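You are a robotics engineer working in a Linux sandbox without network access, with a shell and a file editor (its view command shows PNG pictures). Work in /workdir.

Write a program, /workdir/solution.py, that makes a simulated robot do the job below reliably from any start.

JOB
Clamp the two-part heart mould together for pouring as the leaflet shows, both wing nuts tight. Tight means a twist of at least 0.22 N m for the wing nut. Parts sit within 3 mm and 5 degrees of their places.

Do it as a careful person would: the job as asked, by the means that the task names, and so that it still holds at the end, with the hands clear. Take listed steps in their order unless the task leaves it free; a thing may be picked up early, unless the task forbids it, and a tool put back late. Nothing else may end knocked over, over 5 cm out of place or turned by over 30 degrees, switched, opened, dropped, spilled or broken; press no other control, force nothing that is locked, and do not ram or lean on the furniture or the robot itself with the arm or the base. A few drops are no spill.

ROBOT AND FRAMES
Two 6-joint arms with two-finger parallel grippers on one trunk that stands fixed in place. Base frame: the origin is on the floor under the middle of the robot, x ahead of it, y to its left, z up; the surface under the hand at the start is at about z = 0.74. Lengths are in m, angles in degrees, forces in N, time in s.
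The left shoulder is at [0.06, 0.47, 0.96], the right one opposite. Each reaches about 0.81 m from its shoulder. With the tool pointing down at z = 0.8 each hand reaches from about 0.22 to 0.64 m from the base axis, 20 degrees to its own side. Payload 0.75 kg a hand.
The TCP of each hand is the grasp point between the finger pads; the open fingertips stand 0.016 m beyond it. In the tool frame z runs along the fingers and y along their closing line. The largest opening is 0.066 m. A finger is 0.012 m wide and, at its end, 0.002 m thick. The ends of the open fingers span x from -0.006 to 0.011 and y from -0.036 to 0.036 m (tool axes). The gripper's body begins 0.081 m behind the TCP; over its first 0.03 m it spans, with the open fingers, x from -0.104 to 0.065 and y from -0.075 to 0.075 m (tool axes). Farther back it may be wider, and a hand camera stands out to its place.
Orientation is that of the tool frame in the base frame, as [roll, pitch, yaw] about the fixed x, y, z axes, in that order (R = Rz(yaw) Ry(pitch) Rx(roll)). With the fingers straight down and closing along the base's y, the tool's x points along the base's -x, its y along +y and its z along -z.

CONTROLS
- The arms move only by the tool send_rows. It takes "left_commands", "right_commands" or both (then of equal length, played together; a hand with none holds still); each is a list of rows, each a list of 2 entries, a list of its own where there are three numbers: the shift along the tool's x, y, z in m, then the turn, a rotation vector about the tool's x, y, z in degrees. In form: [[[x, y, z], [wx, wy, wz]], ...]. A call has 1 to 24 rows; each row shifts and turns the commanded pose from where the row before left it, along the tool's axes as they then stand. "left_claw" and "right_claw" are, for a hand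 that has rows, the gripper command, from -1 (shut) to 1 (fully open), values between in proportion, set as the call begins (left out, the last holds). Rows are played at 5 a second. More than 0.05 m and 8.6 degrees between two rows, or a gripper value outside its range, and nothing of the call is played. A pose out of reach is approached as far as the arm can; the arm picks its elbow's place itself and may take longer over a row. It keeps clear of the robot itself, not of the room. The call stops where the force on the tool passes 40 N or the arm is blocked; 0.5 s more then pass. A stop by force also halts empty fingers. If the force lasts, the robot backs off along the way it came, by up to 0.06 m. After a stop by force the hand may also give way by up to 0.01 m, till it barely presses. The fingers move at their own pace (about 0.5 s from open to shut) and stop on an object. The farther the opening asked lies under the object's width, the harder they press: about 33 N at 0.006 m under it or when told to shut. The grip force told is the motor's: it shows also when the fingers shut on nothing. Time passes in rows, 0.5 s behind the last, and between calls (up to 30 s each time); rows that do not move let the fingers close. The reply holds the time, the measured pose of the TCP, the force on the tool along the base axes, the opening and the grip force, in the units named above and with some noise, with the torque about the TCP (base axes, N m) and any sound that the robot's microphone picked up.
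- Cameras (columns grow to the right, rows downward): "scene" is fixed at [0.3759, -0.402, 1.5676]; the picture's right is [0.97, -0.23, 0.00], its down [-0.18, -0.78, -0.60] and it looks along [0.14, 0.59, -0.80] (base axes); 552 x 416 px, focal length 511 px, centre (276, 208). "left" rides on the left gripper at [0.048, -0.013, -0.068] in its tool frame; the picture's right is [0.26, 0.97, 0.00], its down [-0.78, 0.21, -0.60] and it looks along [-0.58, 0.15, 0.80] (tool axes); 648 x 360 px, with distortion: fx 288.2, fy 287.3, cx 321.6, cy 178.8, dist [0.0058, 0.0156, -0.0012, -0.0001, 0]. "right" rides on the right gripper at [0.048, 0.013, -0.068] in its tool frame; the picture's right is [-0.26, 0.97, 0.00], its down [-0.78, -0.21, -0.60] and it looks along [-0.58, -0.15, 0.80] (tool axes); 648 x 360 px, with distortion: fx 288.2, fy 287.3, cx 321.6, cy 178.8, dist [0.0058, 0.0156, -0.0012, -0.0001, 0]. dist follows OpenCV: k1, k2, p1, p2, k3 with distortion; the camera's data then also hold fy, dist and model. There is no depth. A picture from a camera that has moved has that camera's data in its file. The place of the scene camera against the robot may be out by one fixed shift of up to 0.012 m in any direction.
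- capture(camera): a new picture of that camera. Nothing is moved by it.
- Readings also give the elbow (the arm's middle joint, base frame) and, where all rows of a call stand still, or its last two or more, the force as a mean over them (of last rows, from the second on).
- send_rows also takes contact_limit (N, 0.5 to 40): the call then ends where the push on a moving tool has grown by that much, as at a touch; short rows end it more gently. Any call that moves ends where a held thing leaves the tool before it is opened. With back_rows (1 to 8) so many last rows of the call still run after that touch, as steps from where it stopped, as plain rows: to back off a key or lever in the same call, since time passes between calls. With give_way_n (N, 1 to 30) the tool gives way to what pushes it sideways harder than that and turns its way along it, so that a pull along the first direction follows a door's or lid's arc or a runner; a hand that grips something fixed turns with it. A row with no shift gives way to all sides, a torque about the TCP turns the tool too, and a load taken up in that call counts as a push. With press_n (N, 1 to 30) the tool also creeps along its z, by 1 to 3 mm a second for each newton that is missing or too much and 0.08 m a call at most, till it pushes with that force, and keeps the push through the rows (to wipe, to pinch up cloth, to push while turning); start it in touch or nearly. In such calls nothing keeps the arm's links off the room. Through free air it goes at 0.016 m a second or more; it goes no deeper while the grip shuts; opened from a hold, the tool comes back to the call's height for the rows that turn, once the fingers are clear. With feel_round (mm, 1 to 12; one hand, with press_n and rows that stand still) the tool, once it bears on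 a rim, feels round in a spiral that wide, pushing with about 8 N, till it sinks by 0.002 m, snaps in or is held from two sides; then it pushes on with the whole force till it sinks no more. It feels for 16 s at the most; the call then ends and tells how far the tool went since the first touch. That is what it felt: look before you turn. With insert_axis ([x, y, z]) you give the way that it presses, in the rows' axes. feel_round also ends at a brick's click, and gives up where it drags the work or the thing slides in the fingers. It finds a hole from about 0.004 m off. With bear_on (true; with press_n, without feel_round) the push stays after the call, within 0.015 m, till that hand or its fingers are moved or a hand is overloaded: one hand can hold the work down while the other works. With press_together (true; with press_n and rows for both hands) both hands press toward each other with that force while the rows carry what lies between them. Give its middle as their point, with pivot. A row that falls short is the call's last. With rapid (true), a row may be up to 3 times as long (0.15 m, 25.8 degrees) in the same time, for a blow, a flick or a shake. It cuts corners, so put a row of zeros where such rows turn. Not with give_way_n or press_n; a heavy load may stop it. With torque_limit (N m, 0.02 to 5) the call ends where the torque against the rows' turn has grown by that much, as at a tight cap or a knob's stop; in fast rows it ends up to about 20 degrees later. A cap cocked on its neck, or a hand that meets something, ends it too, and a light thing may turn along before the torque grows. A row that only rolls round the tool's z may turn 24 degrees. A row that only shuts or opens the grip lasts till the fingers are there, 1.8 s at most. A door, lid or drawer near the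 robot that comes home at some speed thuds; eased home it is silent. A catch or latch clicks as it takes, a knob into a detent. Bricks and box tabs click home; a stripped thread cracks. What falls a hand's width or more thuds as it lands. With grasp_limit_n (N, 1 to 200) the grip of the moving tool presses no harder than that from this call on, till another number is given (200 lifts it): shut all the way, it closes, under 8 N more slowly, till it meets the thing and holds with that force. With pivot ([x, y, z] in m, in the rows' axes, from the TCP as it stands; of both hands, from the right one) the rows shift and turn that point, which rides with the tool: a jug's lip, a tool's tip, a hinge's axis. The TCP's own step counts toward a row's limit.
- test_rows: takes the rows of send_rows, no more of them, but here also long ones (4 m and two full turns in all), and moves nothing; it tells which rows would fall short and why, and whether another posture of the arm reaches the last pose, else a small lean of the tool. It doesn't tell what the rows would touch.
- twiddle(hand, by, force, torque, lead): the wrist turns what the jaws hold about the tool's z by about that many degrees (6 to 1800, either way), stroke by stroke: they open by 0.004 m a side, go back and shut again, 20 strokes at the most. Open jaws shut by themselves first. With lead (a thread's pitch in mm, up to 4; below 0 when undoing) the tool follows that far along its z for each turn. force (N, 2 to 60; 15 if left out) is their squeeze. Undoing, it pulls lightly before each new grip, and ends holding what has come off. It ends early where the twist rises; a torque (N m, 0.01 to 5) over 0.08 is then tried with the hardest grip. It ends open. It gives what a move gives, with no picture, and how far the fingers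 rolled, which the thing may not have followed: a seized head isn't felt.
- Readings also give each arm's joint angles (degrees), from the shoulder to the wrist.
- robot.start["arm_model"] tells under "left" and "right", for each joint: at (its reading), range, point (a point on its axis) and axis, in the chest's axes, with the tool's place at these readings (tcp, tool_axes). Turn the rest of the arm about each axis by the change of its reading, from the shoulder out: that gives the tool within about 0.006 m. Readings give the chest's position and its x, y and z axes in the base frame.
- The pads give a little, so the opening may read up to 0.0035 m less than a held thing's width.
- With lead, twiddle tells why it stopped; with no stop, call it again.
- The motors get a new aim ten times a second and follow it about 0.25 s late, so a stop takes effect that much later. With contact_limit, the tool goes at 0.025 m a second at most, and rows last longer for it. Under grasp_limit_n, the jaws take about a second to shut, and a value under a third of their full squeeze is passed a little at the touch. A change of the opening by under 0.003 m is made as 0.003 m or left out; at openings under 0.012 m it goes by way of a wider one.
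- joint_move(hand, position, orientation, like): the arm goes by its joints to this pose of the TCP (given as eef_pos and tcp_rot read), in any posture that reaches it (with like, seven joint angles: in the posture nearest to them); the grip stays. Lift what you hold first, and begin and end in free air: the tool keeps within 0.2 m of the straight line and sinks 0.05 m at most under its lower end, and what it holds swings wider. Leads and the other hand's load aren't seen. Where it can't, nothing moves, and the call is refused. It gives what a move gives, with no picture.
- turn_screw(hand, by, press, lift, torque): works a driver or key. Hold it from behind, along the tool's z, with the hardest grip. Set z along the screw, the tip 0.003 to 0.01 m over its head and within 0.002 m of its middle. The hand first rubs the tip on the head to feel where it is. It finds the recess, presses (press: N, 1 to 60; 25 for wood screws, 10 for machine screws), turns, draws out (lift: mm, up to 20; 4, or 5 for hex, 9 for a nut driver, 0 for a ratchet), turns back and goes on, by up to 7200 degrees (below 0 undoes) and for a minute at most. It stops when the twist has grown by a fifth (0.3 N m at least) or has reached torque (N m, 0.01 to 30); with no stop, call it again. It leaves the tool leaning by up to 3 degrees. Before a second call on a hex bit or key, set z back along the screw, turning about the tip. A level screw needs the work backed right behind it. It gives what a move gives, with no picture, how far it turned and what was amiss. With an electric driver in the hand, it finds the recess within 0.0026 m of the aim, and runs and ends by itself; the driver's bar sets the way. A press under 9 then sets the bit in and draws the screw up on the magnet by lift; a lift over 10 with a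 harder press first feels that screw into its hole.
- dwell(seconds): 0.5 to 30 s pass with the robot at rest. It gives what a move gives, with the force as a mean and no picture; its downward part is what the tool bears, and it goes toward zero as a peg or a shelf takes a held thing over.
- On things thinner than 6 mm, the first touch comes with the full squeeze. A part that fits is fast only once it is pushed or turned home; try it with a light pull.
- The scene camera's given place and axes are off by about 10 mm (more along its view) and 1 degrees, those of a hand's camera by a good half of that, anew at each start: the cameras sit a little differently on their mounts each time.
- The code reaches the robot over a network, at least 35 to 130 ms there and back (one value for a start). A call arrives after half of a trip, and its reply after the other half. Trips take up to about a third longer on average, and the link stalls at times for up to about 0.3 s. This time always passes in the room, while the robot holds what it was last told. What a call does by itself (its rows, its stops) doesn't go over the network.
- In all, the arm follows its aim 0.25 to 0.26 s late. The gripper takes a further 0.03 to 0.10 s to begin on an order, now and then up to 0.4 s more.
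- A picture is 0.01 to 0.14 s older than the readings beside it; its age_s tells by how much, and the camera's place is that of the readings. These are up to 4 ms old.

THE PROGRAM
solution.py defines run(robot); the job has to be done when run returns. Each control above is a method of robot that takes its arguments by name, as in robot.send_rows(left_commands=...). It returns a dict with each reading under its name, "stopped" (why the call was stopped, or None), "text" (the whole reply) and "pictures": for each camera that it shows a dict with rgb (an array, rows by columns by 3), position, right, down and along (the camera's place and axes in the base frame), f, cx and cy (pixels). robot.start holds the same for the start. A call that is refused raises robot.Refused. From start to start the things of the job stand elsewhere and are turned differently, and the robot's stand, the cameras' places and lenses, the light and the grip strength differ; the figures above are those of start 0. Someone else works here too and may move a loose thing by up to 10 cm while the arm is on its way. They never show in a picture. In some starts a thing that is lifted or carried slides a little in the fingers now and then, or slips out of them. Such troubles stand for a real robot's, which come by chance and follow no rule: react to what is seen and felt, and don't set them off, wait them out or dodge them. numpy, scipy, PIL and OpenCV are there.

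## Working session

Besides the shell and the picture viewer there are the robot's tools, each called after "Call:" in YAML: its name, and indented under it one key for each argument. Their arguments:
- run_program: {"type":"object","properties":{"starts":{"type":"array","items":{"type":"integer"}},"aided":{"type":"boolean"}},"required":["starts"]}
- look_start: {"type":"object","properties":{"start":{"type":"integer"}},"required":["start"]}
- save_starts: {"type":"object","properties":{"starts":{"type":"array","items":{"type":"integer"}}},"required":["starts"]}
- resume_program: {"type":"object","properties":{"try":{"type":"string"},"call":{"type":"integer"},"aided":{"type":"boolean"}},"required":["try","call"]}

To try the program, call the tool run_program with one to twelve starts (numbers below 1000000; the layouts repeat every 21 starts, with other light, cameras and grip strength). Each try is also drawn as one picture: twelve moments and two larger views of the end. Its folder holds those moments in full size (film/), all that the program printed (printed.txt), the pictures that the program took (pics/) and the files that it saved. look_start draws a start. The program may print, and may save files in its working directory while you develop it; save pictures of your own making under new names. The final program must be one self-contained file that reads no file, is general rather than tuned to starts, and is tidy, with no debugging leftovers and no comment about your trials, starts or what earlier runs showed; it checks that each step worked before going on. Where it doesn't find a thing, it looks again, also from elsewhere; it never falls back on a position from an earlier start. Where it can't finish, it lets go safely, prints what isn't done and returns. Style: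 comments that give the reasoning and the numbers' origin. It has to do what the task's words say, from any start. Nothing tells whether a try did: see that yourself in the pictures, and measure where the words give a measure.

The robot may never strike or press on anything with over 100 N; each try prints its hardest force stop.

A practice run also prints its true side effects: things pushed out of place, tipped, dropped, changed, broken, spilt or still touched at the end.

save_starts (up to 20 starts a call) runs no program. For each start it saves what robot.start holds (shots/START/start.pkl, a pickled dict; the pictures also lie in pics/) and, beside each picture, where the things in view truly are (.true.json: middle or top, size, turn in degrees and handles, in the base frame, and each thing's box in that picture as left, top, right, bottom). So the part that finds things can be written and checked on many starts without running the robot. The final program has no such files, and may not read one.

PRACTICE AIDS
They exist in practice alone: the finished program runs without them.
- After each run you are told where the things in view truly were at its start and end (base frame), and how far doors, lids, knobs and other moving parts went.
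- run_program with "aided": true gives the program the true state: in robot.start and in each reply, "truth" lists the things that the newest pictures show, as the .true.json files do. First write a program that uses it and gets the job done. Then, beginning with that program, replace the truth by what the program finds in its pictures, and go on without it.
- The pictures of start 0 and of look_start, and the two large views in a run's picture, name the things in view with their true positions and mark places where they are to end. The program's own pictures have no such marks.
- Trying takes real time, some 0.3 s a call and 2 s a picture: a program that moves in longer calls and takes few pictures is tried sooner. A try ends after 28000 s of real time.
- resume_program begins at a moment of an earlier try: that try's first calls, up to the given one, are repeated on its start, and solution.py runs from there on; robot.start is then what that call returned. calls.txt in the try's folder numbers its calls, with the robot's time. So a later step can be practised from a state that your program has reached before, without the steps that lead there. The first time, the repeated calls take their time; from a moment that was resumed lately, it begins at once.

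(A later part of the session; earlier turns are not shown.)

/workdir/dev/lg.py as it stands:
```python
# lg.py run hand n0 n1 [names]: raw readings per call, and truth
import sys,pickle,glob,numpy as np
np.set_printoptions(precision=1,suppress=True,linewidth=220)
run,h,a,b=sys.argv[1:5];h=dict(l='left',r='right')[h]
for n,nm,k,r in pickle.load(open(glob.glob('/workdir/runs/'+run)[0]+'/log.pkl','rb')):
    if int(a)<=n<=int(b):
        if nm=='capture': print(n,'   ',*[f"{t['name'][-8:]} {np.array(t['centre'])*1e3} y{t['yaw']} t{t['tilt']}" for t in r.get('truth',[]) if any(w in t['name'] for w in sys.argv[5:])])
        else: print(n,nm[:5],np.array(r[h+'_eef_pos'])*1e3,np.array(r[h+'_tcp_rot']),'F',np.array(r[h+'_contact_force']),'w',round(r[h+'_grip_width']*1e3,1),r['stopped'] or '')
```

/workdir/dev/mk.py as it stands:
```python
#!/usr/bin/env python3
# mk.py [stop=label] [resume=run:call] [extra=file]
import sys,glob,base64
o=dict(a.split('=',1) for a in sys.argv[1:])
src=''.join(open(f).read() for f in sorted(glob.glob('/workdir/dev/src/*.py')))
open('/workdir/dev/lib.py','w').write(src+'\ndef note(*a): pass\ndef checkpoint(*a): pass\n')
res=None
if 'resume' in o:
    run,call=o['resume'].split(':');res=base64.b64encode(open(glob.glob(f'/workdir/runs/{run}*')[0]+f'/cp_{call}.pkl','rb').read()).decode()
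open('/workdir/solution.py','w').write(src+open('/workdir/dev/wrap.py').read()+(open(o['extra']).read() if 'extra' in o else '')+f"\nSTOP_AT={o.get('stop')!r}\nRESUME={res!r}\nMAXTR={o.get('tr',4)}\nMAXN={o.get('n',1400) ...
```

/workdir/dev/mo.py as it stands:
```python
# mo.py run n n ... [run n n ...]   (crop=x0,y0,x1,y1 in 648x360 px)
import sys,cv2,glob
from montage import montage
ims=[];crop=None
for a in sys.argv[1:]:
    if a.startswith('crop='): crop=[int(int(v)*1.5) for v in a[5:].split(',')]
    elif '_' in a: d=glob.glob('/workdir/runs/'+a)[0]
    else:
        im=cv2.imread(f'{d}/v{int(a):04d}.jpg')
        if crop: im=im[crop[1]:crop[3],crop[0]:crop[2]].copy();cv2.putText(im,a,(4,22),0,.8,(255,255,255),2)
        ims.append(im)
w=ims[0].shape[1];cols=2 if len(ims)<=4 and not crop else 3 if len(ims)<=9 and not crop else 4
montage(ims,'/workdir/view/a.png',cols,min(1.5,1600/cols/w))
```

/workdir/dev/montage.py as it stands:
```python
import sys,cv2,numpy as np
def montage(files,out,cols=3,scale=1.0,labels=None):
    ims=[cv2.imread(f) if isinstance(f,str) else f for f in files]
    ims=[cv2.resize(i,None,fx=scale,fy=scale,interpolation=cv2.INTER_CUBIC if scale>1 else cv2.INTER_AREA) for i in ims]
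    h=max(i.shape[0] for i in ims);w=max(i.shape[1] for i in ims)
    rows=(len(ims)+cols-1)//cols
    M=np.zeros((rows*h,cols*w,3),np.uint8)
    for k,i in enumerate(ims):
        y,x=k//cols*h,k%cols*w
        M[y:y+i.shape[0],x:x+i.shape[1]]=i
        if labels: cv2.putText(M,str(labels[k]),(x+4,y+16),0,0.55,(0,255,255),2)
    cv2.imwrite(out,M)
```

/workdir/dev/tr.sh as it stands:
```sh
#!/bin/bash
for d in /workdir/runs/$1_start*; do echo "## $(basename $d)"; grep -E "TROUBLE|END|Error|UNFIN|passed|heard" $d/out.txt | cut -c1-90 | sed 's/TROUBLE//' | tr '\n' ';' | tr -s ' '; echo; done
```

```bash
cd /workdir/dev; export OMP_NUM_THREADS=1; f(){ awk -v a=$2 -v b=$3 '$1>=a&&$1<=b' ../runs/$1/out.txt | grep -v -E "travel|  align" | cut -c1-${4:-170}; };  f 037_start129 611 660;  python3 lg.py 037_start129 l 576 632 "wing nut" | cut -c1-170 | grep -v dwell; python3 mo.py 037_start129 576 585 591 595 598 610
```

```text
 614   see l base:0.83/20[-3.3  3.9  0.1  1.   0.2] nut 2:0.83/67[-4.3  5.3  0.4 -0.3 -0.5]
 617   see l base!:0.68/12 pink!:0.16/41 nut 2:0.82/88[-4.5  5.1  0.5 -0.2 -0.7]
 618   advance [(0.2, -0.2, 0.5)]
 621   advance [(-3.7, -0.7, 10.4), (-1.5, -1.0, 4.9), (0.2, 0.3, 0.3)]
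 622 width 0.0376
 626   see l base!:0.46/16 nut 2^:0.79/90[-4.8  6.2  0.3 -0.3 -1.5]
 626 destination [0.52 0.07 0.81] True
 629   see l base!:0.45/16 nut 2^:0.77/91[-4.2  5.6 -0.5 -1.  -0.9]
 630   advance [(1.2, -0.4, 1.0)]
 632   see l base!:0.61/17 nut 2^:0.80/90[-4.2  5.  -0.3 -0.8 -0.5]
 634   advance [(0.6, 0.2, 2.0), (0.8, -0.5, 0.3)]
 639   advance [(1.1, 0.6, 5.0), (1.0, 0.5, 3.5), (1.1, 0.4, 3.4)]
 641   see l base!:0.89/11 nut 2^:0.76/91[-4.6  5.1 -0.3 -0.9  0.2]
 641 left -0.1 proud 0.1
 647   see l nut 2:0.81/72[-4.8  4.7 -0.4 -0.1  0.2]
 647 placed? nut 2 True [  0.26  -0.11  -0.01  -0.05   0.32 -19.17]
 647 station nut 2 left 3.8 12.0
 650   see l base:0.71/32[-3.4  4.1  0.   1.1  0.1] nut 2:0.87/77[-4.9  5.  -0.4  0.   0.3]
 654   advance [(-4.4, 2.4, 27.1), (-2.8, 0.8, 15.2), (0.0, -0.0, 3.4), (0.7, -0.4, -1.0)]
 657   see l base:0.63/27[-3.4  4.2  0.   1.1  0.1] nut 2:0.82/120[-4.9  5.1 -0.4  0.   0.3]
 657 stroke -105 gap 7.34 [-0.7  -0.5  -1.41]
 658   rolled True 117.0 0.7 0.0221 [0.04, 0.2, 0.04]
576     wing nut [507. -88. 809.] y25.0 t0 wing nut [527.  64. 829.] y54.0 t1
577 joint [527.2  62.5 844.9] [-174.8   16.6  147.6] F [ 1.7 -1.5  1.9] w 37.6 
578 joint [527.4  64.2 842.1] [-175.    16.3  148. ] F [-1.8  2.6  3. ] w 37.6 
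579 joint [526.7  64.2 840.8] [-175.   16.  148.] F [-8.2  7.5  2.1] w 37.6 
580 joint [526.7  64.2 840.7] [-175.   16.  148.] F [-7.   5.6  1.6] w 37.6 
581 joint [527.2  62.9 839.7] [-174.8   16.3  147.5] F [ 1.6 -1.3  1.6] w 37.6 
582 joint [529.3  61.5 838.5] [-174.8   17.1  148. ] F [ 7.9 -6.6  7.9] w 38.0 
583 joint [527.9  62.7 838.3] [-174.9   16.6  147.8] F [-7.3  5.9  5.2] w 37.6 
585     wing nut [507. -88. 809.] y25.0 t0 wing nut [527.  64. 819.] y54.0 t2
586 send_ [526.7  64.1 833.7] [-175.    15.9  148.1] F [-3.5  3.   2.1] w 53.8 
587 joint [525.5  65.4 833.6] [-175.1   15.6  148.1] F [11.8 -8.5 -4.2] w 53.8 
588 joint [522.2  67.1 856.1] [-174.9   15.8  147.9] F [ 14.  -12.   -2.9] w 53.8 
589 joint [515.1  72.6 890. ] [-174.9   15.9  147.8] F [ 12.9 -10.4  -1.6] w 53.8 
591     wing nut [507. -88. 809.] y25.0 t0 wing nut [528.  62. 818.] y51.0 t14
592 joint [501.1  69.8 888.5] [-167.   -49.4   -3. ] F [  8.1 -12.8  -3.8] w 53.8 
593 send_ [500.4  70.2 887.9] [-166.6  -49.4   -3.7] F [  7.6 -13.3  -2.8] w 65.7 
595     wing nut [507. -88. 809.] y25.0 t0 wing nut [528.  62. 818.] y51.0 t14
596 joint [500.3  70.9 889.4] [-166.8  -49.2   -3.3] F [ 0.1 -0.5 -4.9] w 65.7 
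598     wing nut [507. -88. 809.] y25.0 t0 wing nut [528.  62. 818.] y51.0 t14
599 joint [ 274.7  416.9 1019.7] [-175.3    1.3 -178.2] F [ 5.9 -1.8  0.8] w 65.7 
600 joint [ 274.3  416.9 1019.4] [-175.3    1.2 -178.2] F [ 5.9 -1.9  1.2] w 65.7 
601 send_ [ 274.   416.9 1019.2] [-175.3    1.1 -178.2] F [ 5.  -1.5  1.4] w 65.7 
603     wing nut [507. -88. 809.] y25.0 t0 wing nut [528.  62. 818.] y51.0 t14
604 joint [ 273.7  417.  1019.1] [-175.3    1.1 -178.1] F [ 5.7 -1.   1.2] w 65.7 
605 joint [ 273.6  417.  1019. ] [-175.3    1.1 -178.1] F [ 5.7 -0.8  0.8] w 65.7 
606 joint [ 273.5  417.  1019. ] [-175.3    1.1 -178.1] F [ 4.2 -1.7  0.3] w 65.7 
607 joint [ 273.4  416.9 1019.1] [-175.3    1.  -178.1] F [ 4.5 -0.4  0.3] w 65.7 
608 joint [467.7  -3.2 942.6] [-168.1  -50.1  -17.9] F [-5.9 11.1  0.8] w 65.7 
610     wing nut [507. -88. 809.] y25.0 t0 wing nut [528.  62. 818.] y51.0 t14
611 send_ [468.8  -4.4 943.1] [-167.7  -50.4  -18.5] F [-5.  10.4  0.9] w 53.8 
612 joint [501.7  67.9 905.9] [177.1  20.3 142.1] F [ 3.9 -3.8 -4.5] w 53.8 
614     wing nut [507. -88. 809.] y25.0 t0 wing nut [528.  62. 818.] y51.0 t14
615 joint [513.9  62.8 865.6] [175.5  21.7 141.4] F [ 1.  -1.5  3.8] w 53.8 
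617     wing nut [507. -88. 809.] y25.0 t0 wing nut [528.  62. 818.] y51.0 t14
618 joint [518.4  62.1 852.3] [174.9  22.  141.5] F [-8.6  9.4  0. ] w 53.8 
619 joint [520.3  60.  847.5] [175.   22.3 141.4] F [-10.    8.9   2.2] w 53.8 
620 joint [522.7  59.7 842.2] [175.4  22.2 141.4] F [-10.    9.5   0.4] w 53.8 
621 joint [524.3  60.8 837.4] [174.9  21.8 141.5] F [-10.8  10.    0.7] w 53.8 
622 send_ [525.7  60.9 837.6] [174.6  22.  141.3] F [-3.1  2.5  2.7] w 37.6 
623 joint [525.8  61.1 839.8] [174.4  21.8 141.3] F [ 0.6 -1.4 -4.8] w 37.6 
624 joint [525.9  60.1 871.4] [174.5  22.1 140.8] F [ 0.1 -1.3 -4.8] w 37.6 
626     wing nut [507. -88. 809.] y25.0 t0 wing nut [530.  61. 853.] y51.0 t15
627 joint [524.5  69.5 863.4] [-174.6   30.2  158.4] F [ 11.4 -10.   -3. ] w 37.6 
629     wing nut [507. -88. 809.] y25.0 t0 wing nut [527.  65. 843.] y64.0 t1
630 joint [525.1  70.5 850.6] [-174.7   30.9  158.3] F [ 2.5 -0.5  3.9] w 37.6 
632     wing nut [507. -88. 809.] y25.0 t0 wing nut [528.  66. 829.] y64.0 t1
```

```bash
cd /workdir/runs; for r in 035 036 037; do grep -h -E "TROUBLE" ${r}_start*/out.txt | sed -E 's/^ *[0-9]+ TROUBLE //; s/ [12]//' | cut -c1-50; done | sort | uniq -c | sort -rn; grep -E "pin.*(slipped|shifted)" 03[4-7]_start*/out.txt | cut -c1-100; grep -c heard 03[5-7]_start*/out.txt | grep -v ":0"
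```

```text
      8 nut is out of reach
      7 nut slipped out
      7 nut does not show
      6 pin does not go in
      6 nut is not where it was
      5 funnel does not go in
      5 bar slipped out
      4 pin does not show
      4 missed nut
      4 blue does not show
      4 bar is out of reach
      3 pink does not show
      3 nut has shifted in the fingers
      2 pink is not where it was
      2 pin is out of reach
      2 pin is not where it was
      2 nut is not on its stud
      2 nut has moved
      2 joint_move was refused: it found no way there; not
      2 funnel is out of reach
      2 funnel is not where it was
      2 blue is not where it was
      2 blue does not go in
      1 stopped (left hand): the held thing left the tool;
      1 pink slipped out
      1 funnel slipped out
      1 funnel has shifted in the fingers
      1 blue slipped out
      1 bar is not where it was
      1 bar does not show
035_start18/out.txt:  38 TROUBLE pink slipped out
035_start14/out.txt:1
037_start133/out.txt:1
```

```bash
cd /workdir/dev; ./mk.py tr=8 n=1300; rm -rf src_039; cp -r src src_039
```

```text
(no output)
```

Call:
run_program:
  starts: [168,175,166,151,153,155,156,179,160,162,164,167]
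  aided: true

```text
start 168: the program ran to its end; ended at 969 s after 837 calls; force stops 0; side effects: none; picture: runs/039_start168/film.png
truly, at the start (base frame, m): clamp base middle [0.487, 0.135, 0.774], turned -87.0 degrees; pink mould half middle [0.378, 0.087, 0.75], turned 82.0 degrees; core pin middle [0.553, -0.101, 0.765], turned -107.0 degrees; core pin middle [0.541, -0.139, 0.765], turned -107.0 degrees; blue mould half middle [0.559, 0.323, 0.749], turned 8.0 degrees; clamp bar middle [0.589, 0.068, 0.756], turned -93.0 degrees; pouring funnel middle [0.425, -0.075, 0.765], turned 125.0 degrees; wing nut middle [0.352, -0.027, 0.748], turned -154.0 degrees; wing nut middle [0.645, -0.175, 0.748], turned 172.0 degrees; parts block middle [0.54, -0.144, 0.75], turned -107.0 degrees; clamp bar rest middle [0.589, 0.068, 0.746], turned -93.0 degrees
truly, at the end (base frame, m): clamp base middle [0.487, 0.135, 0.774], turned -88.0 degrees; pink mould half middle [0.487, 0.134, 0.762], turned 92.0 degrees; blue mould half middle [0.485, 0.135, 0.781], turned -87.0 degrees; clamp bar middle [0.487, 0.136, 0.794], turned -88.0 degrees; pouring funnel middle [0.486, 0.136, 0.805], turned 114.0 degrees; wing nut middle [0.49, 0.057, 0.808], turned 12.0 degrees; wing nut middle [0.484, 0.213, 0.808], turned -160.0 degrees

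start 175: the program ran to its end; ended at 1344 s after 1093 calls; force stops 0; side effects: none; picture: runs/039_start175/film.png
truly, at the start (base frame, m): clamp base middle [0.418, -0.045, 0.774], turned -172.0 degrees; pink mould half middle [0.37, 0.135, 0.75], turned -149.0 degrees; core pin middle [0.579, -0.237, 0.765], turned -90.0 degrees; core pin middle [0.579, -0.277, 0.765], turned -90.0 degrees; blue mould half middle [0.595, 0.164, 0.749], turned 116.0 degrees; clamp bar middle [0.623, -0.095, 0.756], turned -124.0 degrees; pouring funnel middle [0.43, -0.352, 0.765], turned 59.0 degrees; wing nut middle [0.657, -0.341, 0.748], turned 27.0 degrees; wing nut middle [0.443, -0.162, 0.748], turned -89.0 degrees; parts block middle [0.579, -0.282, 0.75], turned -90.0 degrees; clamp bar rest middle [0.623, -0.095, 0.746], turned -124.0 degrees
truly, at the end (base frame, m): clamp base middle [0.418, -0.045, 0.774], turned -172.0 degrees; pink mould half middle [0.419, -0.044, 0.762], turned -172.0 degrees; blue mould half middle [0.419, -0.043, 0.781], turned -172.0 degrees; clamp bar middle [0.419, -0.044, 0.794], turned -172.0 degrees; pouring funnel middle [0.43, -0.352, 0.765], turned 59.0 degrees; wing nut middle [0.422, -0.39, 0.747], turned -138.0 degrees; wing nut middle [0.341, -0.056, 0.809], turned 119.0 degrees; parts block middle [0.582, -0.281, 0.75], turned -91.0 degrees; cottage roof slab middle [0.514, 0.383, 0.754], turned 90.0 degrees; cottage ridge beam middle [0.514, 0.31, 0.746], turned -90.0 degrees; cottage base middle [0.519, 0.597, 0.752], turned -90.0 degrees; clamp bar rest middle [0.623, -0.095, 0.746], turned -123.0 degrees

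start 166: the program ran to its end; ended at 925 s after 784 calls; force stops 0; side effects: none; picture: runs/039_start166/film.png
truly, at the start (base frame, m): clamp base middle [0.363, -0.12, 0.774], turned 32.0 degrees; pink mould half middle [0.316, 0.07, 0.75], turned 165.0 degrees; core pin middle [0.616, -0.215, 0.765], turned -90.0 degrees; core pin middle [0.617, -0.255, 0.765], turned -90.0 degrees; blue mould half middle [0.492, 0.172, 0.749], turned 163.0 degrees; clamp bar middle [0.626, -0.009, 0.756], turned -97.0 degrees; pouring funnel middle [0.322, -0.256, 0.765], turned 6.0 degrees; wing nut middle [0.45, -0.365, 0.748], turned 49.0 degrees; wing nut middle [0.526, -0.276, 0.748], turned 176.0 degrees; parts block middle [0.617, -0.26, 0.75], turned -90.0 degrees; clamp bar rest middle [0.626, -0.009, 0.746], turned -97.0 degrees; cottage ridge beam middle [0.514, 0.31, 0.746], turned -90.0 degrees; cottage roof slab middle [0.514, 0.383, 0.754], turned 90.0 degrees
truly, at the end (base frame, m): clamp base middle [0.363, -0.12, 0.774], turned 31.0 degrees; pink mould half middle [0.364, -0.12, 0.762], turned 31.0 degrees; core pin middle [0.39, -0.104, 0.772], turned 172.0 degrees; core pin middle [0.337, -0.137, 0.772], turned 82.0 degrees; blue mould half middle [0.364, -0.121, 0.781], turned -149.0 degrees; clamp bar middle [0.363, -0.12, 0.794], turned 31.0 degrees; pouring funnel middle [0.364, -0.121, 0.805], turned 16.0 degrees; wing nut middle [0.43, -0.08, 0.808], turned 177.0 degrees; cottage roof slab middle [0.514, 0.462, 0.754], turned -90.0 degrees; cottage roof slab middle [0.514, 0.383, 0.754], turned 90.0 degrees; cottage ridge beam middle [0.514, 0.31, 0.746], turned -90.0 degrees; cottage base middle [0.519, 0.597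, 0.752], turned -90.0 degrees

start 151: the program ran to its end; ended at 1142 s after 1087 calls; force stops 0; side effects: none; picture: runs/039_start151/film.png
truly, at the start (base frame, m): clamp base middle [0.362, -0.111, 0.774], turned 174.0 degrees; pink mould half middle [0.449, 0.196, 0.75], turned -87.0 degrees; core pin middle [0.508, -0.221, 0.765], turned -77.0 degrees; core pin middle [0.517, -0.26, 0.765], turned -77.0 degrees; blue mould half middle [0.576, 0.112, 0.749], turned 131.0 degrees; clamp bar middle [0.622, -0.165, 0.756], turned -81.0 degrees; pouring funnel middle [0.389, -0.241, 0.765], turned -139.0 degrees; wing nut middle [0.43, 0.02, 0.748], turned 6.0 degrees; wing nut middle [0.513, -0.383, 0.748], turned -99.0 degrees; parts block middle [0.518, -0.265, 0.75], turned -77.0 degrees; clamp bar rest middle [0.622, -0.165, 0.746], turned -81.0 degrees
truly, at the end (base frame, m): clamp base middle [0.361, -0.112, 0.774], turned 172.0 degrees; pink mould half middle [0.361, -0.111, 0.762], turned -8.0 degrees; core pin middle [0.392, -0.115, 0.772], turned -67.0 degrees; blue mould half middle [0.36, -0.11, 0.781], turned 173.0 degrees; clamp bar middle [0.361, -0.111, 0.794], turned -8.0 degrees; pouring funnel middle [0.36, -0.11, 0.805], turned -33.0 degrees; wing nut middle [0.439, -0.122, 0.808], turned -94.0 degrees; wing nut middle [0.284, -0.101, 0.808], turned 53.0 degrees; cottage roof slab middle [0.514, 0.462, 0.754], turned -90.0 degrees; cottage roof slab middle [0.514, 0.383, 0.754], turned 90.0 degrees; parts block middle [0.519, -0.265, 0.75], turned -77.0 degrees; cottage ridge beam middle [0.514, 0.31, 0.746], turned -90.0 degrees; cottage base middle [0.519, 0.597, 0.752], turned -90.0 degrees

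start 153: the program ran to its end; ended at 838 s after 714 calls; force stops 0; side effects: none; picture: runs/039_start153/film.png
truly, at the start (base frame, m): clamp base middle [0.408, -0.009, 0.774], turned -117.0 degrees; pink mould half middle [0.388, 0.301, 0.75], turned 177.0 degrees; core pin middle [0.572, -0.135, 0.765], turned -91.0 degrees; core pin middle [0.572, -0.175, 0.765], turned -91.0 degrees; blue mould half middle [0.528, 0.208, 0.749], turned 13.0 degrees; clamp bar middle [0.585, 0.039, 0.756], turned -60.0 degrees; pouring funnel middle [0.651, -0.238, 0.765], turned -10.0 degrees; wing nut middle [0.466, -0.212, 0.748], turned 143.0 degrees; wing nut middle [0.441, -0.268, 0.748], turned 30.0 degrees; parts block middle [0.572, -0.18, 0.75], turned -91.0 degrees; clamp bar rest middle [0.585, 0.039, 0.746], turned -60.0 degrees
truly, at the end (base frame, m): clamp base middle [0.408, -0.009, 0.774], turned -118.0 degrees; pink mould half middle [0.408, -0.009, 0.762], turned -118.0 degrees; blue mould half middle [0.408, -0.01, 0.781], turned -118.0 degrees; clamp bar middle [0.408, -0.009, 0.794], turned -118.0 degrees; pouring funnel middle [0.408, -0.01, 0.805], turned 28.0 degrees; wing nut middle [0.371, -0.078, 0.808], turned 62.0 degrees; wing nut middle [0.444, 0.06, 0.808], turned 81.0 degrees; cottage ridge beam middle [0.514, 0.41, 0.746], turned -90.0 degrees; cottage roof slab middle [0.514, 0.483, 0.754], turned 90.0 degrees; cottage roof slab middle [0.514, 0.562, 0.754], turned -90.0 degrees; cottage roof heart middle [0.649, 0.422, 0.764], turned -90.0 degrees; cottage base middle [0.519, 0.697, 0.752], turned -90.0 degrees

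start 155: the program ran to its end; ended at 891 s after 755 calls; force stops 0; side effects: none; picture: runs/039_start155/film.png
truly, at the start (base frame, m): clamp base middle [0.426, -0.039, 0.774], turned 154.0 degrees; pink mould half middle [0.415, 0.115, 0.75], turned 166.0 degrees; core pin middle [0.579, -0.137, 0.765], turned -90.0 degrees; core pin middle [0.579, -0.177, 0.765], turned -90.0 degrees; blue mould half middle [0.578, 0.226, 0.749], turned 20.0 degrees; clamp bar middle [0.601, 0.069, 0.756], turned -94.0 degrees; pouring funnel middle [0.33, -0.248, 0.765], turned 82.0 degrees; wing nut middle [0.507, -0.243, 0.748], turned 73.0 degrees; wing nut middle [0.656, -0.195, 0.748], turned -44.0 degrees; parts block middle [0.579, -0.182, 0.75], turned -90.0 degrees; clamp bar rest middle [0.601, 0.069, 0.746], turned -94.0 degrees; cottage ridge beam middle [0.514, 0.411, 0.746], turned -90.0 degrees
truly, at the end (base frame, m): clamp base middle [0.426, -0.039, 0.774], turned 153.0 degrees; pink mould half middle [0.426, -0.04, 0.762], turned 153.0 degrees; core pin middle [0.398, -0.025, 0.772], turned -57.0 degrees; blue mould half middle [0.426, -0.039, 0.781], turned -27.0 degrees; clamp bar middle [0.426, -0.039, 0.794], turned -28.0 degrees; pouring funnel middle [0.426, -0.039, 0.805], turned -32.0 degrees; wing nut middle [0.495, -0.075, 0.808], turned 95.0 degrees; cottage ridge beam middle [0.514, 0.411, 0.746], turned -90.0 degrees; cottage roof slab middle [0.514, 0.483, 0.754], turned 90.0 degrees; cottage roof slab middle [0.514, 0.563, 0.754], turned -90.0 degrees

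start 156: the program ran to its end; ended at 902 s after 752 calls; force stops 0; side effects: none; picture: runs/039_start156/film.png
truly, at the start (base frame, m): clamp base middle [0.366, -0.091, 0.774], turned 55.0 degrees; pink mould half middle [0.451, 0.281, 0.75], turned 9.0 degrees; blue mould half middle [0.622, 0.274, 0.749], turned -175.0 degrees; clamp bar middle [0.533, 0.12, 0.756], turned -88.0 degrees; pouring funnel middle [0.511, -0.255, 0.765], turned 106.0 degrees; wing nut middle [0.369, 0.172, 0.748], turned 20.0 degrees; wing nut middle [0.506, -0.022, 0.748], turned -4.0 degrees; parts block middle [0.582, -0.118, 0.75], turned -93.0 degrees; clamp bar rest middle [0.533, 0.12, 0.746], turned -88.0 degrees
truly, at the end (base frame, m): clamp base middle [0.367, -0.091, 0.774], turned 55.0 degrees; pink mould half middle [0.366, -0.091, 0.762], turned 55.0 degrees; blue mould half middle [0.367, -0.09, 0.781], turned 54.0 degrees; clamp bar middle [0.367, -0.09, 0.794], turned 55.0 degrees; pouring funnel middle [0.368, -0.09, 0.805], turned -125.0 degrees; wing nut middle [0.412, -0.027, 0.808], turned -87.0 degrees; wing nut middle [0.322, -0.155, 0.808], turned 159.0 degrees

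start 179: the program ran to its end; ended at 959 s after 798 calls; force stops 0; side effects: none; picture: runs/039_start179/film.png
truly, at the start (base frame, m): clamp base middle [0.355, -0.049, 0.774], turned -2.0 degrees; pink mould half middle [0.386, 0.21, 0.75], turned -65.0 degrees; core pin middle [0.555, -0.234, 0.765], turned -108.0 degrees; core pin middle [0.542, -0.272, 0.765], turned -108.0 degrees; blue mould half middle [0.582, 0.161, 0.749], turned -79.0 degrees; clamp bar middle [0.64, -0.088, 0.756], turned -60.0 degrees; pouring funnel middle [0.519, -0.097, 0.765], turned 137.0 degrees; wing nut middle [0.451, -0.277, 0.748], turned -62.0 degrees; wing nut middle [0.68, -0.271, 0.748], turned 127.0 degrees; parts block middle [0.541, -0.277, 0.75], turned -108.0 degrees; cottage ridge beam middle [0.514, 0.311, 0.746], turned -90.0 degrees; cottage roof slab middle [0.514, 0.383, 0.754], turned 90.0 degrees; clamp bar rest middle [0.64, -0.088, 0.746], turned -60.0 degrees
truly, at the end (base frame, m): clamp base middle [0.354, -0.049, 0.774], turned -2.0 degrees; core pin middle [0.386, -0.051, 0.772], turned -12.0 degrees; core pin middle [0.324, -0.048, 0.772], turned -38.0 degrees; blue mould half middle [0.355, -0.049, 0.781], turned -3.0 degrees; clamp bar middle [0.355, -0.049, 0.794], turned 178.0 degrees; pouring funnel middle [0.355, -0.048, 0.805], turned 155.0 degrees; wing nut middle [0.432, -0.053, 0.808], turned 72.0 degrees; wing nut middle [0.276, -0.046, 0.808], turned 135.0 degrees; cottage roof slab middle [0.514, 0.463, 0.754], turned -90.0 degrees; cottage roof slab middle [0.514, 0.383, 0.754], turned 90.0 degrees; cottage ridge beam middle [0.514, 0.311, 0.746], turned -90.0 degrees; parts block middle [0.541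, -0.277, 0.75], turned -108.0 degrees

start 160: the program ran to its end; ended at 1127 s after 904 calls; force stops 1, the hardest at 40 N; side effects: none; picture: runs/039_start160/film.png
truly, at the start (base frame, m): clamp base middle [0.514, 0.023, 0.774], turned -102.0 degrees; pink mould half middle [0.45, 0.192, 0.75], turned 10.0 degrees; core pin middle [0.529, -0.233, 0.765], turned -87.0 degrees; core pin middle [0.531, -0.273, 0.765], turned -87.0 degrees; blue mould half middle [0.596, 0.22, 0.749], turned 99.0 degrees; clamp bar middle [0.647, -0.066, 0.756], turned -75.0 degrees; pouring funnel middle [0.365, -0.132, 0.765], turned 170.0 degrees; wing nut middle [0.599, -0.305, 0.748], turned -99.0 degrees; wing nut middle [0.451, -0.209, 0.748], turned 173.0 degrees; parts block middle [0.531, -0.278, 0.75], turned -87.0 degrees; clamp bar rest middle [0.647, -0.066, 0.746], turned -75.0 degrees; cottage ridge beam middle [0.514, 0.361, 0.746], turned -90.0 degrees
truly, at the end (base frame, m): clamp base middle [0.469, 0.112, 0.774], turned -61.0 degrees; pink mould half middle [0.469, 0.112, 0.762], turned -60.0 degrees; blue mould half middle [0.47, 0.112, 0.781], turned 120.0 degrees; clamp bar middle [0.47, 0.112, 0.794], turned -61.0 degrees; pouring funnel middle [0.365, -0.132, 0.765], turned 170.0 degrees; wing nut middle [0.431, 0.18, 0.811], turned -85.0 degrees; wing nut middle [0.507, 0.044, 0.809], turned 1.0 degrees; clamp bar rest middle [0.637, -0.062, 0.746], turned -83.0 degrees; parts block middle [0.528, -0.277, 0.75], turned -85.0 degrees; heart mould leaflet middle [0.822, -0.029, 0.873], turned -93.0 degrees; cottage roof slab middle [0.514, 0.433, 0.754], turned 90.0 degrees; cottage ridge beam middle [0.514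, 0.361, 0.746], turned -90.0 degrees; cottage roof heart middle [0.649, 0.373, 0.764], turned -90.0 degrees

start 162: the program ran to its end; ended at 894 s after 751 calls; force stops 0; side effects: none; picture: runs/039_start162/film.png
truly, at the start (base frame, m): clamp base middle [0.363, -0.055, 0.774], turned -49.0 degrees; pink mould half middle [0.449, 0.139, 0.75], turned 90.0 degrees; core pin middle [0.634, -0.218, 0.765], turned -88.0 degrees; core pin middle [0.635, -0.258, 0.765], turned -88.0 degrees; blue mould half middle [0.579, 0.089, 0.749], turned -156.0 degrees; clamp bar middle [0.604, -0.076, 0.756], turned -87.0 degrees; pouring funnel middle [0.345, -0.281, 0.765], turned -82.0 degrees; wing nut middle [0.501, -0.177, 0.748], turned -9.0 degrees; wing nut middle [0.599, -0.395, 0.748], turned 91.0 degrees; clamp bar rest middle [0.604, -0.076, 0.746], turned -87.0 degrees; cottage ridge beam middle [0.514, 0.31, 0.746], turned -90.0 degrees; parts block middle [0.635, -0.263, 0.75], turned -88.0 degrees; cottage roof slab middle [0.514, 0.383, 0.754], turned 90.0 degrees
truly, at the end (base frame, m): clamp base middle [0.362, -0.056, 0.774], turned -49.0 degrees; pink mould half middle [0.362, -0.056, 0.762], turned -49.0 degrees; core pin middle [0.383, -0.08, 0.772], turned -76.0 degrees; core pin middle [0.342, -0.033, 0.772], turned -78.0 degrees; blue mould half middle [0.362, -0.056, 0.781], turned 132.0 degrees; clamp bar middle [0.362, -0.056, 0.794], turned -48.0 degrees; pouring funnel middle [0.362, -0.056, 0.805], turned 140.0 degrees; wing nut middle [0.31, 0.002, 0.808], turned 102.0 degrees; wing nut middle [0.413, -0.115, 0.808], turned 161.0 degrees; cottage roof slab middle [0.514, 0.462, 0.754], turned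 -90.0 degrees; cottage roof slab middle [0.514, 0.383, 0.754], turned 90.0 degrees; cottage base middle [0.519, 0.597, 0.752], turned -90.0 degrees

start 164: the program ran to its end; ended at 997 s after 815 calls; force stops 0; side effects: none; picture: runs/039_start164/film.png
truly, at the start (base frame, m): clamp base middle [0.444, -0.038, 0.774], turned 107.0 degrees; pink mould half middle [0.428, 0.147, 0.75], turned 28.0 degrees; core pin middle [0.689, -0.201, 0.765], turned -86.0 degrees; core pin middle [0.691, -0.241, 0.765], turned -86.0 degrees; blue mould half middle [0.68, 0.208, 0.749], turned 59.0 degrees; clamp bar middle [0.652, -0.054, 0.756], turned -74.0 degrees; pouring funnel middle [0.489, -0.223, 0.765], turned -154.0 degrees; wing nut middle [0.415, -0.376, 0.748], turned 61.0 degrees; wing nut middle [0.41, -0.271, 0.748], turned 93.0 degrees; parts block middle [0.692, -0.246, 0.75], turned -86.0 degrees; cottage ridge beam middle [0.564, 0.36, 0.746], turned -90.0 degrees; clamp bar rest middle [0.652, -0.054, 0.746], turned -74.0 degrees
truly, at the end (base frame, m): clamp base middle [0.444, -0.039, 0.774], turned 106.0 degrees; pink mould half middle [0.445, -0.038, 0.762], turned 106.0 degrees; blue mould half middle [0.445, -0.037, 0.781], turned 106.0 degrees; clamp bar middle [0.445, -0.038, 0.794], turned -74.0 degrees; pouring funnel middle [0.444, -0.037, 0.805], turned -137.0 degrees; wing nut middle [0.466, -0.114, 0.808], turned -65.0 degrees; wing nut middle [0.423, 0.036, 0.808], turned 122.0 degrees; cottage roof slab middle [0.564, 0.433, 0.754], turned 90.0 degrees; cottage ridge beam middle [0.564, 0.36, 0.746], turned -90.0 degrees; cottage roof slab middle [0.564, 0.512, 0.754], turned -90.0 degrees

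start 167: the program ran to its end; ended at 830 s after 682 calls; force stops 0; side effects: none; picture: runs/039_start167/film.png
truly, at the start (base frame, m): clamp base middle [0.418, 0.067, 0.774], turned 60.0 degrees; pink mould half middle [0.418, 0.302, 0.75], turned -68.0 degrees; blue mould half middle [0.579, 0.308, 0.749], turned 138.0 degrees; clamp bar middle [0.595, 0.101, 0.756], turned -108.0 degrees; pouring funnel middle [0.744, -0.299, 0.765], turned -36.0 degrees; wing nut middle [0.547, -0.263, 0.748], turned -151.0 degrees; wing nut middle [0.41, -0.088, 0.748], turned -124.0 degrees; clamp bar rest middle [0.595, 0.101, 0.746], turned -108.0 degrees
truly, at the end (base frame, m): clamp base middle [0.415, 0.068, 0.774], turned 58.0 degrees; pink mould half middle [0.416, 0.068, 0.762], turned 58.0 degrees; blue mould half middle [0.417, 0.069, 0.781], turned 58.0 degrees; clamp bar middle [0.416, 0.068, 0.794], turned -122.0 degrees; pouring funnel middle [0.417, 0.069, 0.805], turned 35.0 degrees; wing nut middle [0.457, 0.134, 0.808], turned -102.0 degrees; wing nut middle [0.374, 0.002, 0.808], turned 124.0 degrees; cottage ridge beam middle [0.514, 0.41, 0.746], turned -90.0 degrees; cottage roof slab middle [0.514, 0.483, 0.754], turned 90.0 degrees; cottage roof slab middle [0.514, 0.562, 0.754], turned -90.0 degrees
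```

```bash
cd /workdir/dev; ./tr.sh 039; cat fin.py; OMP_NUM_THREADS=1 python3 fin.py 039
```

```text
## 039_start151
 356 blue does not go in; 483 blue does not go in;1087 END t=1141.6 real=2751;
## 039_start153
 215 bar slipped out; 713 END t=838.2 real=1895;
## 039_start155
 755 END t=890.8 real=2086;
## 039_start156
 752 END t=901.5 real=1991;
## 039_start160
 762 nut 2 is not on its stud; 782 nut 2 does not show; 801 nut 2 does not show; 817 nut 2 does not show; 833 nut 2 does not show; 864 STOP stopped (left hand): the force on the tool passed its limit at 40 N (the reading; 864 stopped (left hand): the force on the tool passed its limit at 40 N (the read; 885 nut 2 does not show; 892 nut 2 is not where it was; 902 bar is not where it was; 902 END t=1126.4 real=2875;
## 039_start162
 26 pink does not show; 378 missed nut 1; 750 END t=894.0 real=2007;
## 039_start164
 811 END t=996.6 real=2122;
## 039_start166
 71 pink slipped out; 386 nut 1 slipped out; 410 missed nut 1; 784 END t=924.7 real=2010;
## 039_start167
 678 END t=830.2 real=1877;
## 039_start168
 837 END t=968.8 real=2145;
## 039_start175
 26 pink does not show; 521 nut 2 slipped out; 596 nut 2 is out of reach; 606 nut 2 is out of reach; 739 nut 2 is out of reach; 749 nut 2 is out of reach; 882 nut 2 is out of reach; 956 nut 2 is out of reach;1090 nut 2 is out of reach;1090 END t=1343.6 real=2300;
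## 039_start179
 550 stopped (right hand): the held thing left the tool; the commanded pose is now; 555 nut 2 has shifted in the fingers; 797 END t=959.3 real=2108;
# fin.py run...: last true poses relative to the base (x,y,z mm, yaw, tilt), plus estimate bar-blue
import sys,glob,pickle,numpy as np
from lib import *
np.set_printoptions(precision=1,suppress=True,linewidth=200)
Z={'pink mould half':.762,'blue mould half':.781,'clamp bar':.794,'pouring funnel':.805}
for run in sys.argv[1:]:
  for d in sorted(glob.glob(f'/workdir/runs/{run}_start*'),key=lambda d:int(d.split('start')[1])):
    if not any(k in open(d+'/out.txt').read() for k in ('===== funnel','===== set the funnel')): continue
    S=pickle.load(open(d+'/sees.pkl','rb'));known={}
    for s in S:
        for t in s[4]: known[t['name']]=t
    b=known['clamp base'];a=np.radians(b['yaw']);R=np.array([[np.cos(a),np.sin(a),0],[-np.sin(a),np.cos(a),0],[0,0,1]])
    W=World.__new__(World);W.__dict__=pickle.loads(S[-1][2])
    est=[(inv(W.where('base'))@W.where(n))[:2,3]*1e3 for n in ('pink','blue','bar')]
    print(d.split('/')[-1],*[f"{n[:4]}{R@(np.array(known[n]['centre'])-[*b['centre'][:2],z])*1e3}{known[n]['tilt']}" for n,z in Z.items()],'est',*est,'D',np.linalg.norm(est[1]-est[2]).round(1))
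039_start151 pink[ 0.1 -1.   0. ]0 blue[ 1.3 -1.8  0. ]0 clam[ 0.1 -1.   0. ]0 pour[ 1.3 -1.8  0. ]0 est [-0.3  0.2] [-2.6  1.1] [-0.1  0.2] D 2.6
039_start153 pink[0. 0. 0.]0 blue[0.9 0.5 0. ]0 clam[0. 0. 0.]0 pour[0.9 0.5 0. ]0 est [-0.3 -0.4] [-1.6 -1.2] [-0.1  0.2] D 2.1
039_start155 pink[-0.5  0.9  0. ]0 blue[0. 0. 0.]0 clam[0. 0. 0.]0 pour[0. 0. 0.]0 est [-0.3  0.5] [0.5 2.5] [-0.  -0.1] D 2.7
039_start156 pink[-0.6  0.8  0. ]0 blue[0.8 0.6 0. ]0 clam[0.8 0.6 0. ]0 pour[ 1.4 -0.2  0. ]0 est [-0.1  0.6] [-1.5 -0. ] [ 0.7 -0.3] D 2.3
039_start162 pink[0. 0. 0.]0 blue[0. 0. 0.]0 clam[0. 0. 0.]0 pour[0. 0. 0.]0 est [-0.6 -0.6] [-0.  -2.6] [-0.1  0.4] D 3.0
039_start164 pink[ 0.7 -1.2  0. ]0 blue[ 1.6 -1.5  0. ]0 clam[ 0.7 -1.2  0. ]0 pour[ 1.9 -0.6  0. ]0 est [-0.2  0. ] [ 1.1 -0.7] [ 0.6 -0.4] D 0.5
039_start166 pink[ 0.9 -0.5  0. ]0 blue[ 0.3 -1.4  0. ]0 clam[0. 0. 0.]0 pour[ 0.3 -1.4  0. ]0 est [ 0.4 -0.4] [ 0.9 -0.6] [-0.4 -0. ] D 1.4
039_start167 pink[ 0.5 -0.8  0. ]0 blue[ 1.9 -1.2  0. ]0 clam[ 0.5 -0.8  0. ]0 pour[ 1.9 -1.2  0. ]0 est [ 0.2 -0.4] [ 1.2 -1.9] [0.2 0.1] D 2.2
039_start168 pink[ 1. -0.  0.]0 blue[-0.1 -2.   0. ]0 clam[-1.  0.  0.]0 pour[-1. -1.  0.]0 est [-0.9  0.5] [-0.1  2.5] [0.8 0.3] D 2.4
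039_start179 pink[1. 0. 0.]0 blue[1. 0. 0.]0 clam[1. 0. 0.]0 pour[1. 1. 0.]0 est [-0.3 -0.5] [-0.5 -0.5] [0.1 0.1] D 0.8
```

```bash
cd /workdir/dev; export OMP_NUM_THREADS=1; cat > f.sh <<'E'
#!/bin/bash
awk -v a=$2 -v b=$3 '$1>=a&&$1<=b' /workdir/runs/$1/out.txt | grep -v -E "travel|  align" | cut -c1-${4:-170}
E
chmod +x f.sh; grep ===== ../runs/039_start160/out.txt; ./f.sh 039_start160 715 835
```

```text
   0 ===== lay the pink half in the fence t=0 real=0
 171 ===== set the first pin t=153.9 real=267
 217 ===== set the second pin t=196.9 real=323
 266 ===== lay the blue half on t=242.2 real=412
 313 ===== lay the bar on t=284.5 real=505
 448 ===== run the first nut down t=419.9 real=798
 588 ===== run the second nut down t=622.7 real=1282
 717   upset nut 2
 717   see l base:0.95/36[-4.9  0.3  0.4  0.1  0.1] nut 2:0.70/92[-4.7  0.4 -1.3  0.3  0.2]
 717 stroke -118 gap 2.32 [-0.42 -1.99  3.84]
 718   rolled True 104.7 0.5 0.022 [0.12, 0.09, 0.04]
 722   upset nut 2
 722   see l base:0.92/21[-5.   0.5  0.5  0.1  0.2] nut 2:0.77/95[-4.7  0.6 -0.7  0.3  0.1]
 722 stroke -77 gap 1.89 [-0.56 -1.82  1.47]
 723   rolled True 145.2 0.5 0.0212 [-0.07, 0.02, 0.06]
 727   upset nut 2
 727   see l base:0.94/44[-4.8  0.4  0.4  0.2  0.2] nut 2:0.69/102[-4.6  0.5 -0.5  0.6  0.2]
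 727 stroke -133 gap 1.12 [ 0.33  1.29 -4.98]
 728   rolled True -105.1 0.4 0.022 [-0.12, 0.09, 0.03]
 729   rolled True -5.3 0.5 0.0223 [-0.11, 0.04, 0.08]
 730   rolled True 89.6 0.6 0.0223 [0.07, 0.19, 0.04]
 734   upset nut 2
 734   see l base:0.67/34[-4.8  0.4  0.5  0.2  0.2] nut 2:0.82/99[-4.6  0.6 -0.9  0.3  0.1]
 734 stroke -89 gap 0.7 [-1.4   0.21 -4.34]
 735   rolled True -61.7 0.3 0.0223 [0.19, 0.15, -0.03]
 736   rolled True 38.3 0.3 0.022 [0.11, 0.22, 0.0]
 737   rolled True 133.0 0.7 0.0215 [-0.1, -0.18, 0.13]
 741   shoved base 194 216
 741   see l base:0.94/63[-4.1  0.   0.3  0.5  0.3] nut 2!:0.20/41
 741 stroke -150 gap 0.08 [ -8.11 -14.5    1.84]
 742   rolled True -122.4 0.5 0.022 [0.04, 0.09, 0.03]
 743   rolled True -22.1 0.1 0.0223 [-0.07, -0.22, 0.02]
 744   rolled True 72.5 0.6 0.0223 [-0.11, -0.2, 0.06]
 748   see l base:0.91/63[-3.9 -0.2  0.3  0.5  0.3] nut 2!:0.23/82
 748 stroke -151 gap -0.54 [-14.62  -2.33   8.23]
 749   rolled True -122.7 0.2 0.022 [0.22, 0.14, -0.04]
 750   rolled True -22.9 0.4 0.0223 [-0.05, -0.21, 0.03]
 751   rolled True 72.1 0.3 0.0223 [-0.12, -0.2, 0.04]
 755   see l base:0.88/54[-4.  -1.1  0.3 -0.5  0.3] nut 2!:0.14/100
 755 stroke -151 gap -1.17 [-7.75 12.92 -0.01]
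 756   rolled True -123.3 0.4 0.0226 [0.14, 0.06, 0.01]
 757   rolled True -23.2 0.4 0.0223 [0.02, 0.26, -0.01]
 758   rolled True 71.6 0.5 0.0223 [0.11, 0.17, -0.04]
 762   see l base:0.73/54[-4.  -1.1  0.3 -0.5  0.3] nut 2!:0.18/103
 762 TROUBLE nut 2 is not on its stud
 769   see l base:0.96/62[-4.  -1.   0.4 -0.4  0.4] nut 2:0.79/58[-2.5 -0.1 -3.9 -0.2  0.4]
 774   see r base:0.94/134[-4.  -0.9  0.4 -0.4  0.3] nut 2!:0.33/32
 774 route nut 2 left 3.7 False [ 0.  3. 26.] 30.0
 779   upset nut 2
 779   see l base!:0.45/18 nut 2:0.49/65[-2.5 -0.  -3.7  0.6  0.5]
 782   see l base!:0.62/21 nut 2!:0.06/76
 782 TROUBLE nut 2 does not show
 789   see l base:0.92/63[-4.1 -0.7  0.2 -0.4  0.4] nut 2:0.78/57[-2.6  0.1 -3.7 -0.2  0.5]
 793   see r base:0.91/135[-4.1 -0.7  0.2 -0.4  0.4] nut 2!:0.36/30
 793 route nut 2 left 9.4 False [ 0.  1. 26.] 20.0
 798   see l base!:0.56/14 blue!:0.03/58 nut 2:0.79/66[-2.5  0.1 -3.6 -0.1  0.5]
 801   see l base!:0.72/14 nut 2!:0.38/81
 801 TROUBLE nut 2 does not show
 808   see l base:0.94/62[-4.1 -0.6  0.3 -0.4  0.4] nut 2:0.81/59[-2.6  0.2 -3.6 -0.2  0.5]
 812   see r base:0.93/135[-4.1 -0.6  0.3 -0.4  0.4] nut 2!:0.31/30
 812 route nut 2 left 11.2 False [ 0.  5. 25.] 40.0
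 817   see l base!:0.62/20 nut 2!:0.10/60
 817 TROUBLE nut 2 does not show
 824   see l base:0.92/62[-4.1 -0.5  0.3 -0.4  0.4] nut 2:0.81/57[-2.5  0.2 -3.6 -0.3  0.5]
 828   see r base:0.92/135[-4.  -0.5  0.3 -0.4  0.4] nut 2!:0.33/30
 828 route nut 2 left 16.5 False [ 0.  4. 26.] 35.0
 833   see l base!:0.67/19 nut 2!:0.13/65
 833 TROUBLE nut 2 does not show
```

```bash
cd /workdir/dev; export OMP_NUM_THREADS=1; ./f.sh 039_start160 588 716 150 | grep -E "station|stroke|route|placed|left|upset"; grep station ../runs/039_start160/out.txt; python3 lg.py 039_start160 l 715 764 "wing nut" | cut -c1-150 | grep -v dwell
```

```text
 588 route nut 2 right 8.4 False [ 0.  9. 22.] 70.0
 618 route nut 2 left 1.3 False [ 0. -0. 26.] 15.0
 650 left 0.3 proud -0.1
 656 placed? nut 2 True [  0.18   0.11   0.    -0.24   0.14 -29.53]
 656 station nut 2 left 2.6 10.0
 666 stroke -85 gap 7.35 [ 0.5  -2.06 -0.37]
 671 stroke -85 gap 6.71 [-1.58  0.33 -4.75]
 676   upset nut 2
 676 stroke -82 gap 6.2 [-2.12 -0.69 -3.6 ]
 681   upset nut 2
 681 stroke -112 gap 5.47 [-1.35 -0.96 -1.49]
 686   upset nut 2
 686 stroke -82 gap 4.95 [-0.49 -0.27 -0.81]
 691   upset nut 2
 691 stroke -113 gap 4.22 [-1.05 -1.22  0.91]
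 696   upset nut 2
 696 stroke -82 gap 3.77 [-2.   -4.6   1.99]
 701   upset nut 2
 701 stroke -132 gap 3.32 [ 0.55 -1.53  7.94]
 706 stroke -6 gap 2.7 [ 0.38 -2.34  5.72]
 711   upset nut 2
 711 stroke -59 gap 2.47 [1.51 0.58 1.02]
 712 STOP stopped in row 2 (left hand): the held thing left the tool; the commanded pose is now the measured one
 518 station nut 1 right 3.2 10.0
 656 station nut 2 left 2.6 10.0
715 joint [557.3  99.9 825.9] [-173.    -7.5 -110.1] F [-15.7  10.2   0. ] w 51.9 
717     wing nut [558.  97. 812.] y30.0 t0 wing nut [500. -48. 809.] y-50.0 t0
718 send_ [556.4  99.2 822.8] [170.3   3.4  41.1] F [ 6.9 -5.6 -0.5] w 22.0 
719 send_ [556.3  99.3 824.2] [170.4   3.4  40.9] F [-12.4   8.9  -1. ] w 51.9 
720 joint [558.   99.  824.6] [-169.6   -1.2 -150.1] F [-15.5  11.    0.2] w 51.9 
722     wing nut [558.  97. 811.] y-94.0 t0 wing nut [500. -48. 809.] y-50.0 t0
723 send_ [557.4 102.2 819.8] [170.7  -3.5   1.4] F [-6.6  6.5  0.6] w 21.2 
724 send_ [558.4 101.5 819.9] [170.5  -3.9   1. ] F [ 5.7 -3.5  0.4] w 52.2 
725 joint [558.6 103.4 817.4] [-175.4   -8.8  -94.6] F [-1.3  0.9 -0.4] w 52.2 
727     wing nut [558.  97. 810.] y42.0 t0 wing nut [500. -48. 809.] y-50.0 t0
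728 send_ [559.2 102.8 822.1] [-173.3   -7.7 -108.8] F [-4.2  3.5  0.7] w 22.0 
729 send_ [558.2  99.5 822.8] [-173.6    8.2  151.9] F [-4.6  2.8 -0.4] w 22.3 
730 send_ [556.8 100.9 819.5] [171.7   5.6  56.2] F [ 4.2 -2.5  1.3] w 22.3 
731 send_ [557.2 101.3 819.5] [171.6   5.5  55.8] F [-0.9  0.5 -0.3] w 52.2 
732 joint [556.8 101.3 818.3] [-170.6   -3.4 -137.8] F [-7.   4.5 -1.8] w 52.2 
734     wing nut [558.  97. 810.] y-77.0 t0 wing nut [500. -48. 809.] y-50.0 t0
735 send_ [555.5  99.4 819. ] [-170.    -1.1 -152.3] F [ 8.8 -7.1 -0.2] w 22.3 
736 send_ [559.5 105.4 818.5] [179.    9.9 108.2] F [13.4 -8.2 -0.6] w 22.0 
737 send_ [571.2 117.7 822.2] [170.1  -2.3  15.2] F [-7.   7.9 -1. ] w 21.5 
738 send_ [570.3 121.2 822.3] [170.6  -2.1  14.8] F [-15.5  14.5  -1.1] w 51.0 
739 joint [549.1  86.5 823.2] [-177.9  -10.8  -79.4] F [-5.1  0.3 -0.5] w 51.6 
741     wing nut [573.  91. 809.] y151.0 t0 wing nut [501. -47. 809.] y-56.0 t0
742 send_ [556.   96.7 824.2] [-175.3   -9.6  -92.1] F [10.5 -8.9  5.3] w 22.0 
743 send_ [557.5 100.3 821.5] [-171.6    6.1  168.7] F [-11.8   8.5  -1. ] w 22.3 
744 send_ [564.1 108.5 822.8] [173.    7.7  74.1] F [ 4.7 -1.3  4. ] w 22.3 
745 send_ [558.7 101.9 822.9] [173.    7.6  72.7] F [-0.1  0.5  0.3] w 52.5 
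746 joint [559.5  94.  830.6] [-177.8  -11.   -84. ] F [-14.6   6.5   0.7] w 52.5 
748     wing nut [573.  92. 810.] y-156.0 t0 wing nut [501. -47. 809.] y-56.0 t0
749 send_ [563.5 103.1 827.5] [-176.9  -10.1  -90.6] F [ 3.7 -3.5  2.8] w 22.0 
750 send_ [567.8 110.1 824.3] [-170.7    4.6  171. ] F [-13.7  10.   -1.1] w 22.3 
751 send_ [568.9 113.2 823.8] [174.7   8.6  75.4] F [-11.8   8.1  -0.7] w 22.3 
752 send_ [567.3 109.6 825.2] [174.6   8.8  74.9] F [-14.4   9.3  -0.4] w 52.5 
753 joint [566.4 109.2 822.4] [-178.5  -10.1  -81.5] F [ 4.1 -2.7  1.7] w 52.5 
755     wing nut [573.  92. 810.] y-136.0 t0 wing nut [501. -47. 809.] y-55.0 t0
756 send_ [572.3 116.4 822.3] [-176.8   -9.7  -88.7] F [2.1 1.  1. ] w 22.6 
757 send_ [568.7 111.  824.4] [-170.9    4.7  171.3] F [ 6.2 -3.5  3.9] w 22.3 
758 send_ [567.6 110.6 821.1] [174.7   8.5  75.6] F [ 6.  -2.7  1.2] w 22.3 
759 send_ [566.9 109.8 819.9] [174.8   8.6  75.1] F [ 9.6 -5.4  0.7] w 52.5 
760 joint [557.6  95.7 822.5] [-178.7  -10.5  -83. ] F [-11.7   5.2  -0.9] w 52.5 
762     wing nut [572.  92. 810.] y54.0 t0 wing nut [501. -47. 809.] y-55.0 t0
763 joint [564.8 108.5 826.5] [-179.1   -9.8  -81. ] F [-3.4  2.5 -4.4] w 52.5 
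764 joint [563.5 109.5 845.1] [-179.   -10.   -81.2] F [ 14.8 -10.4  -3.2] w 52.5 
```

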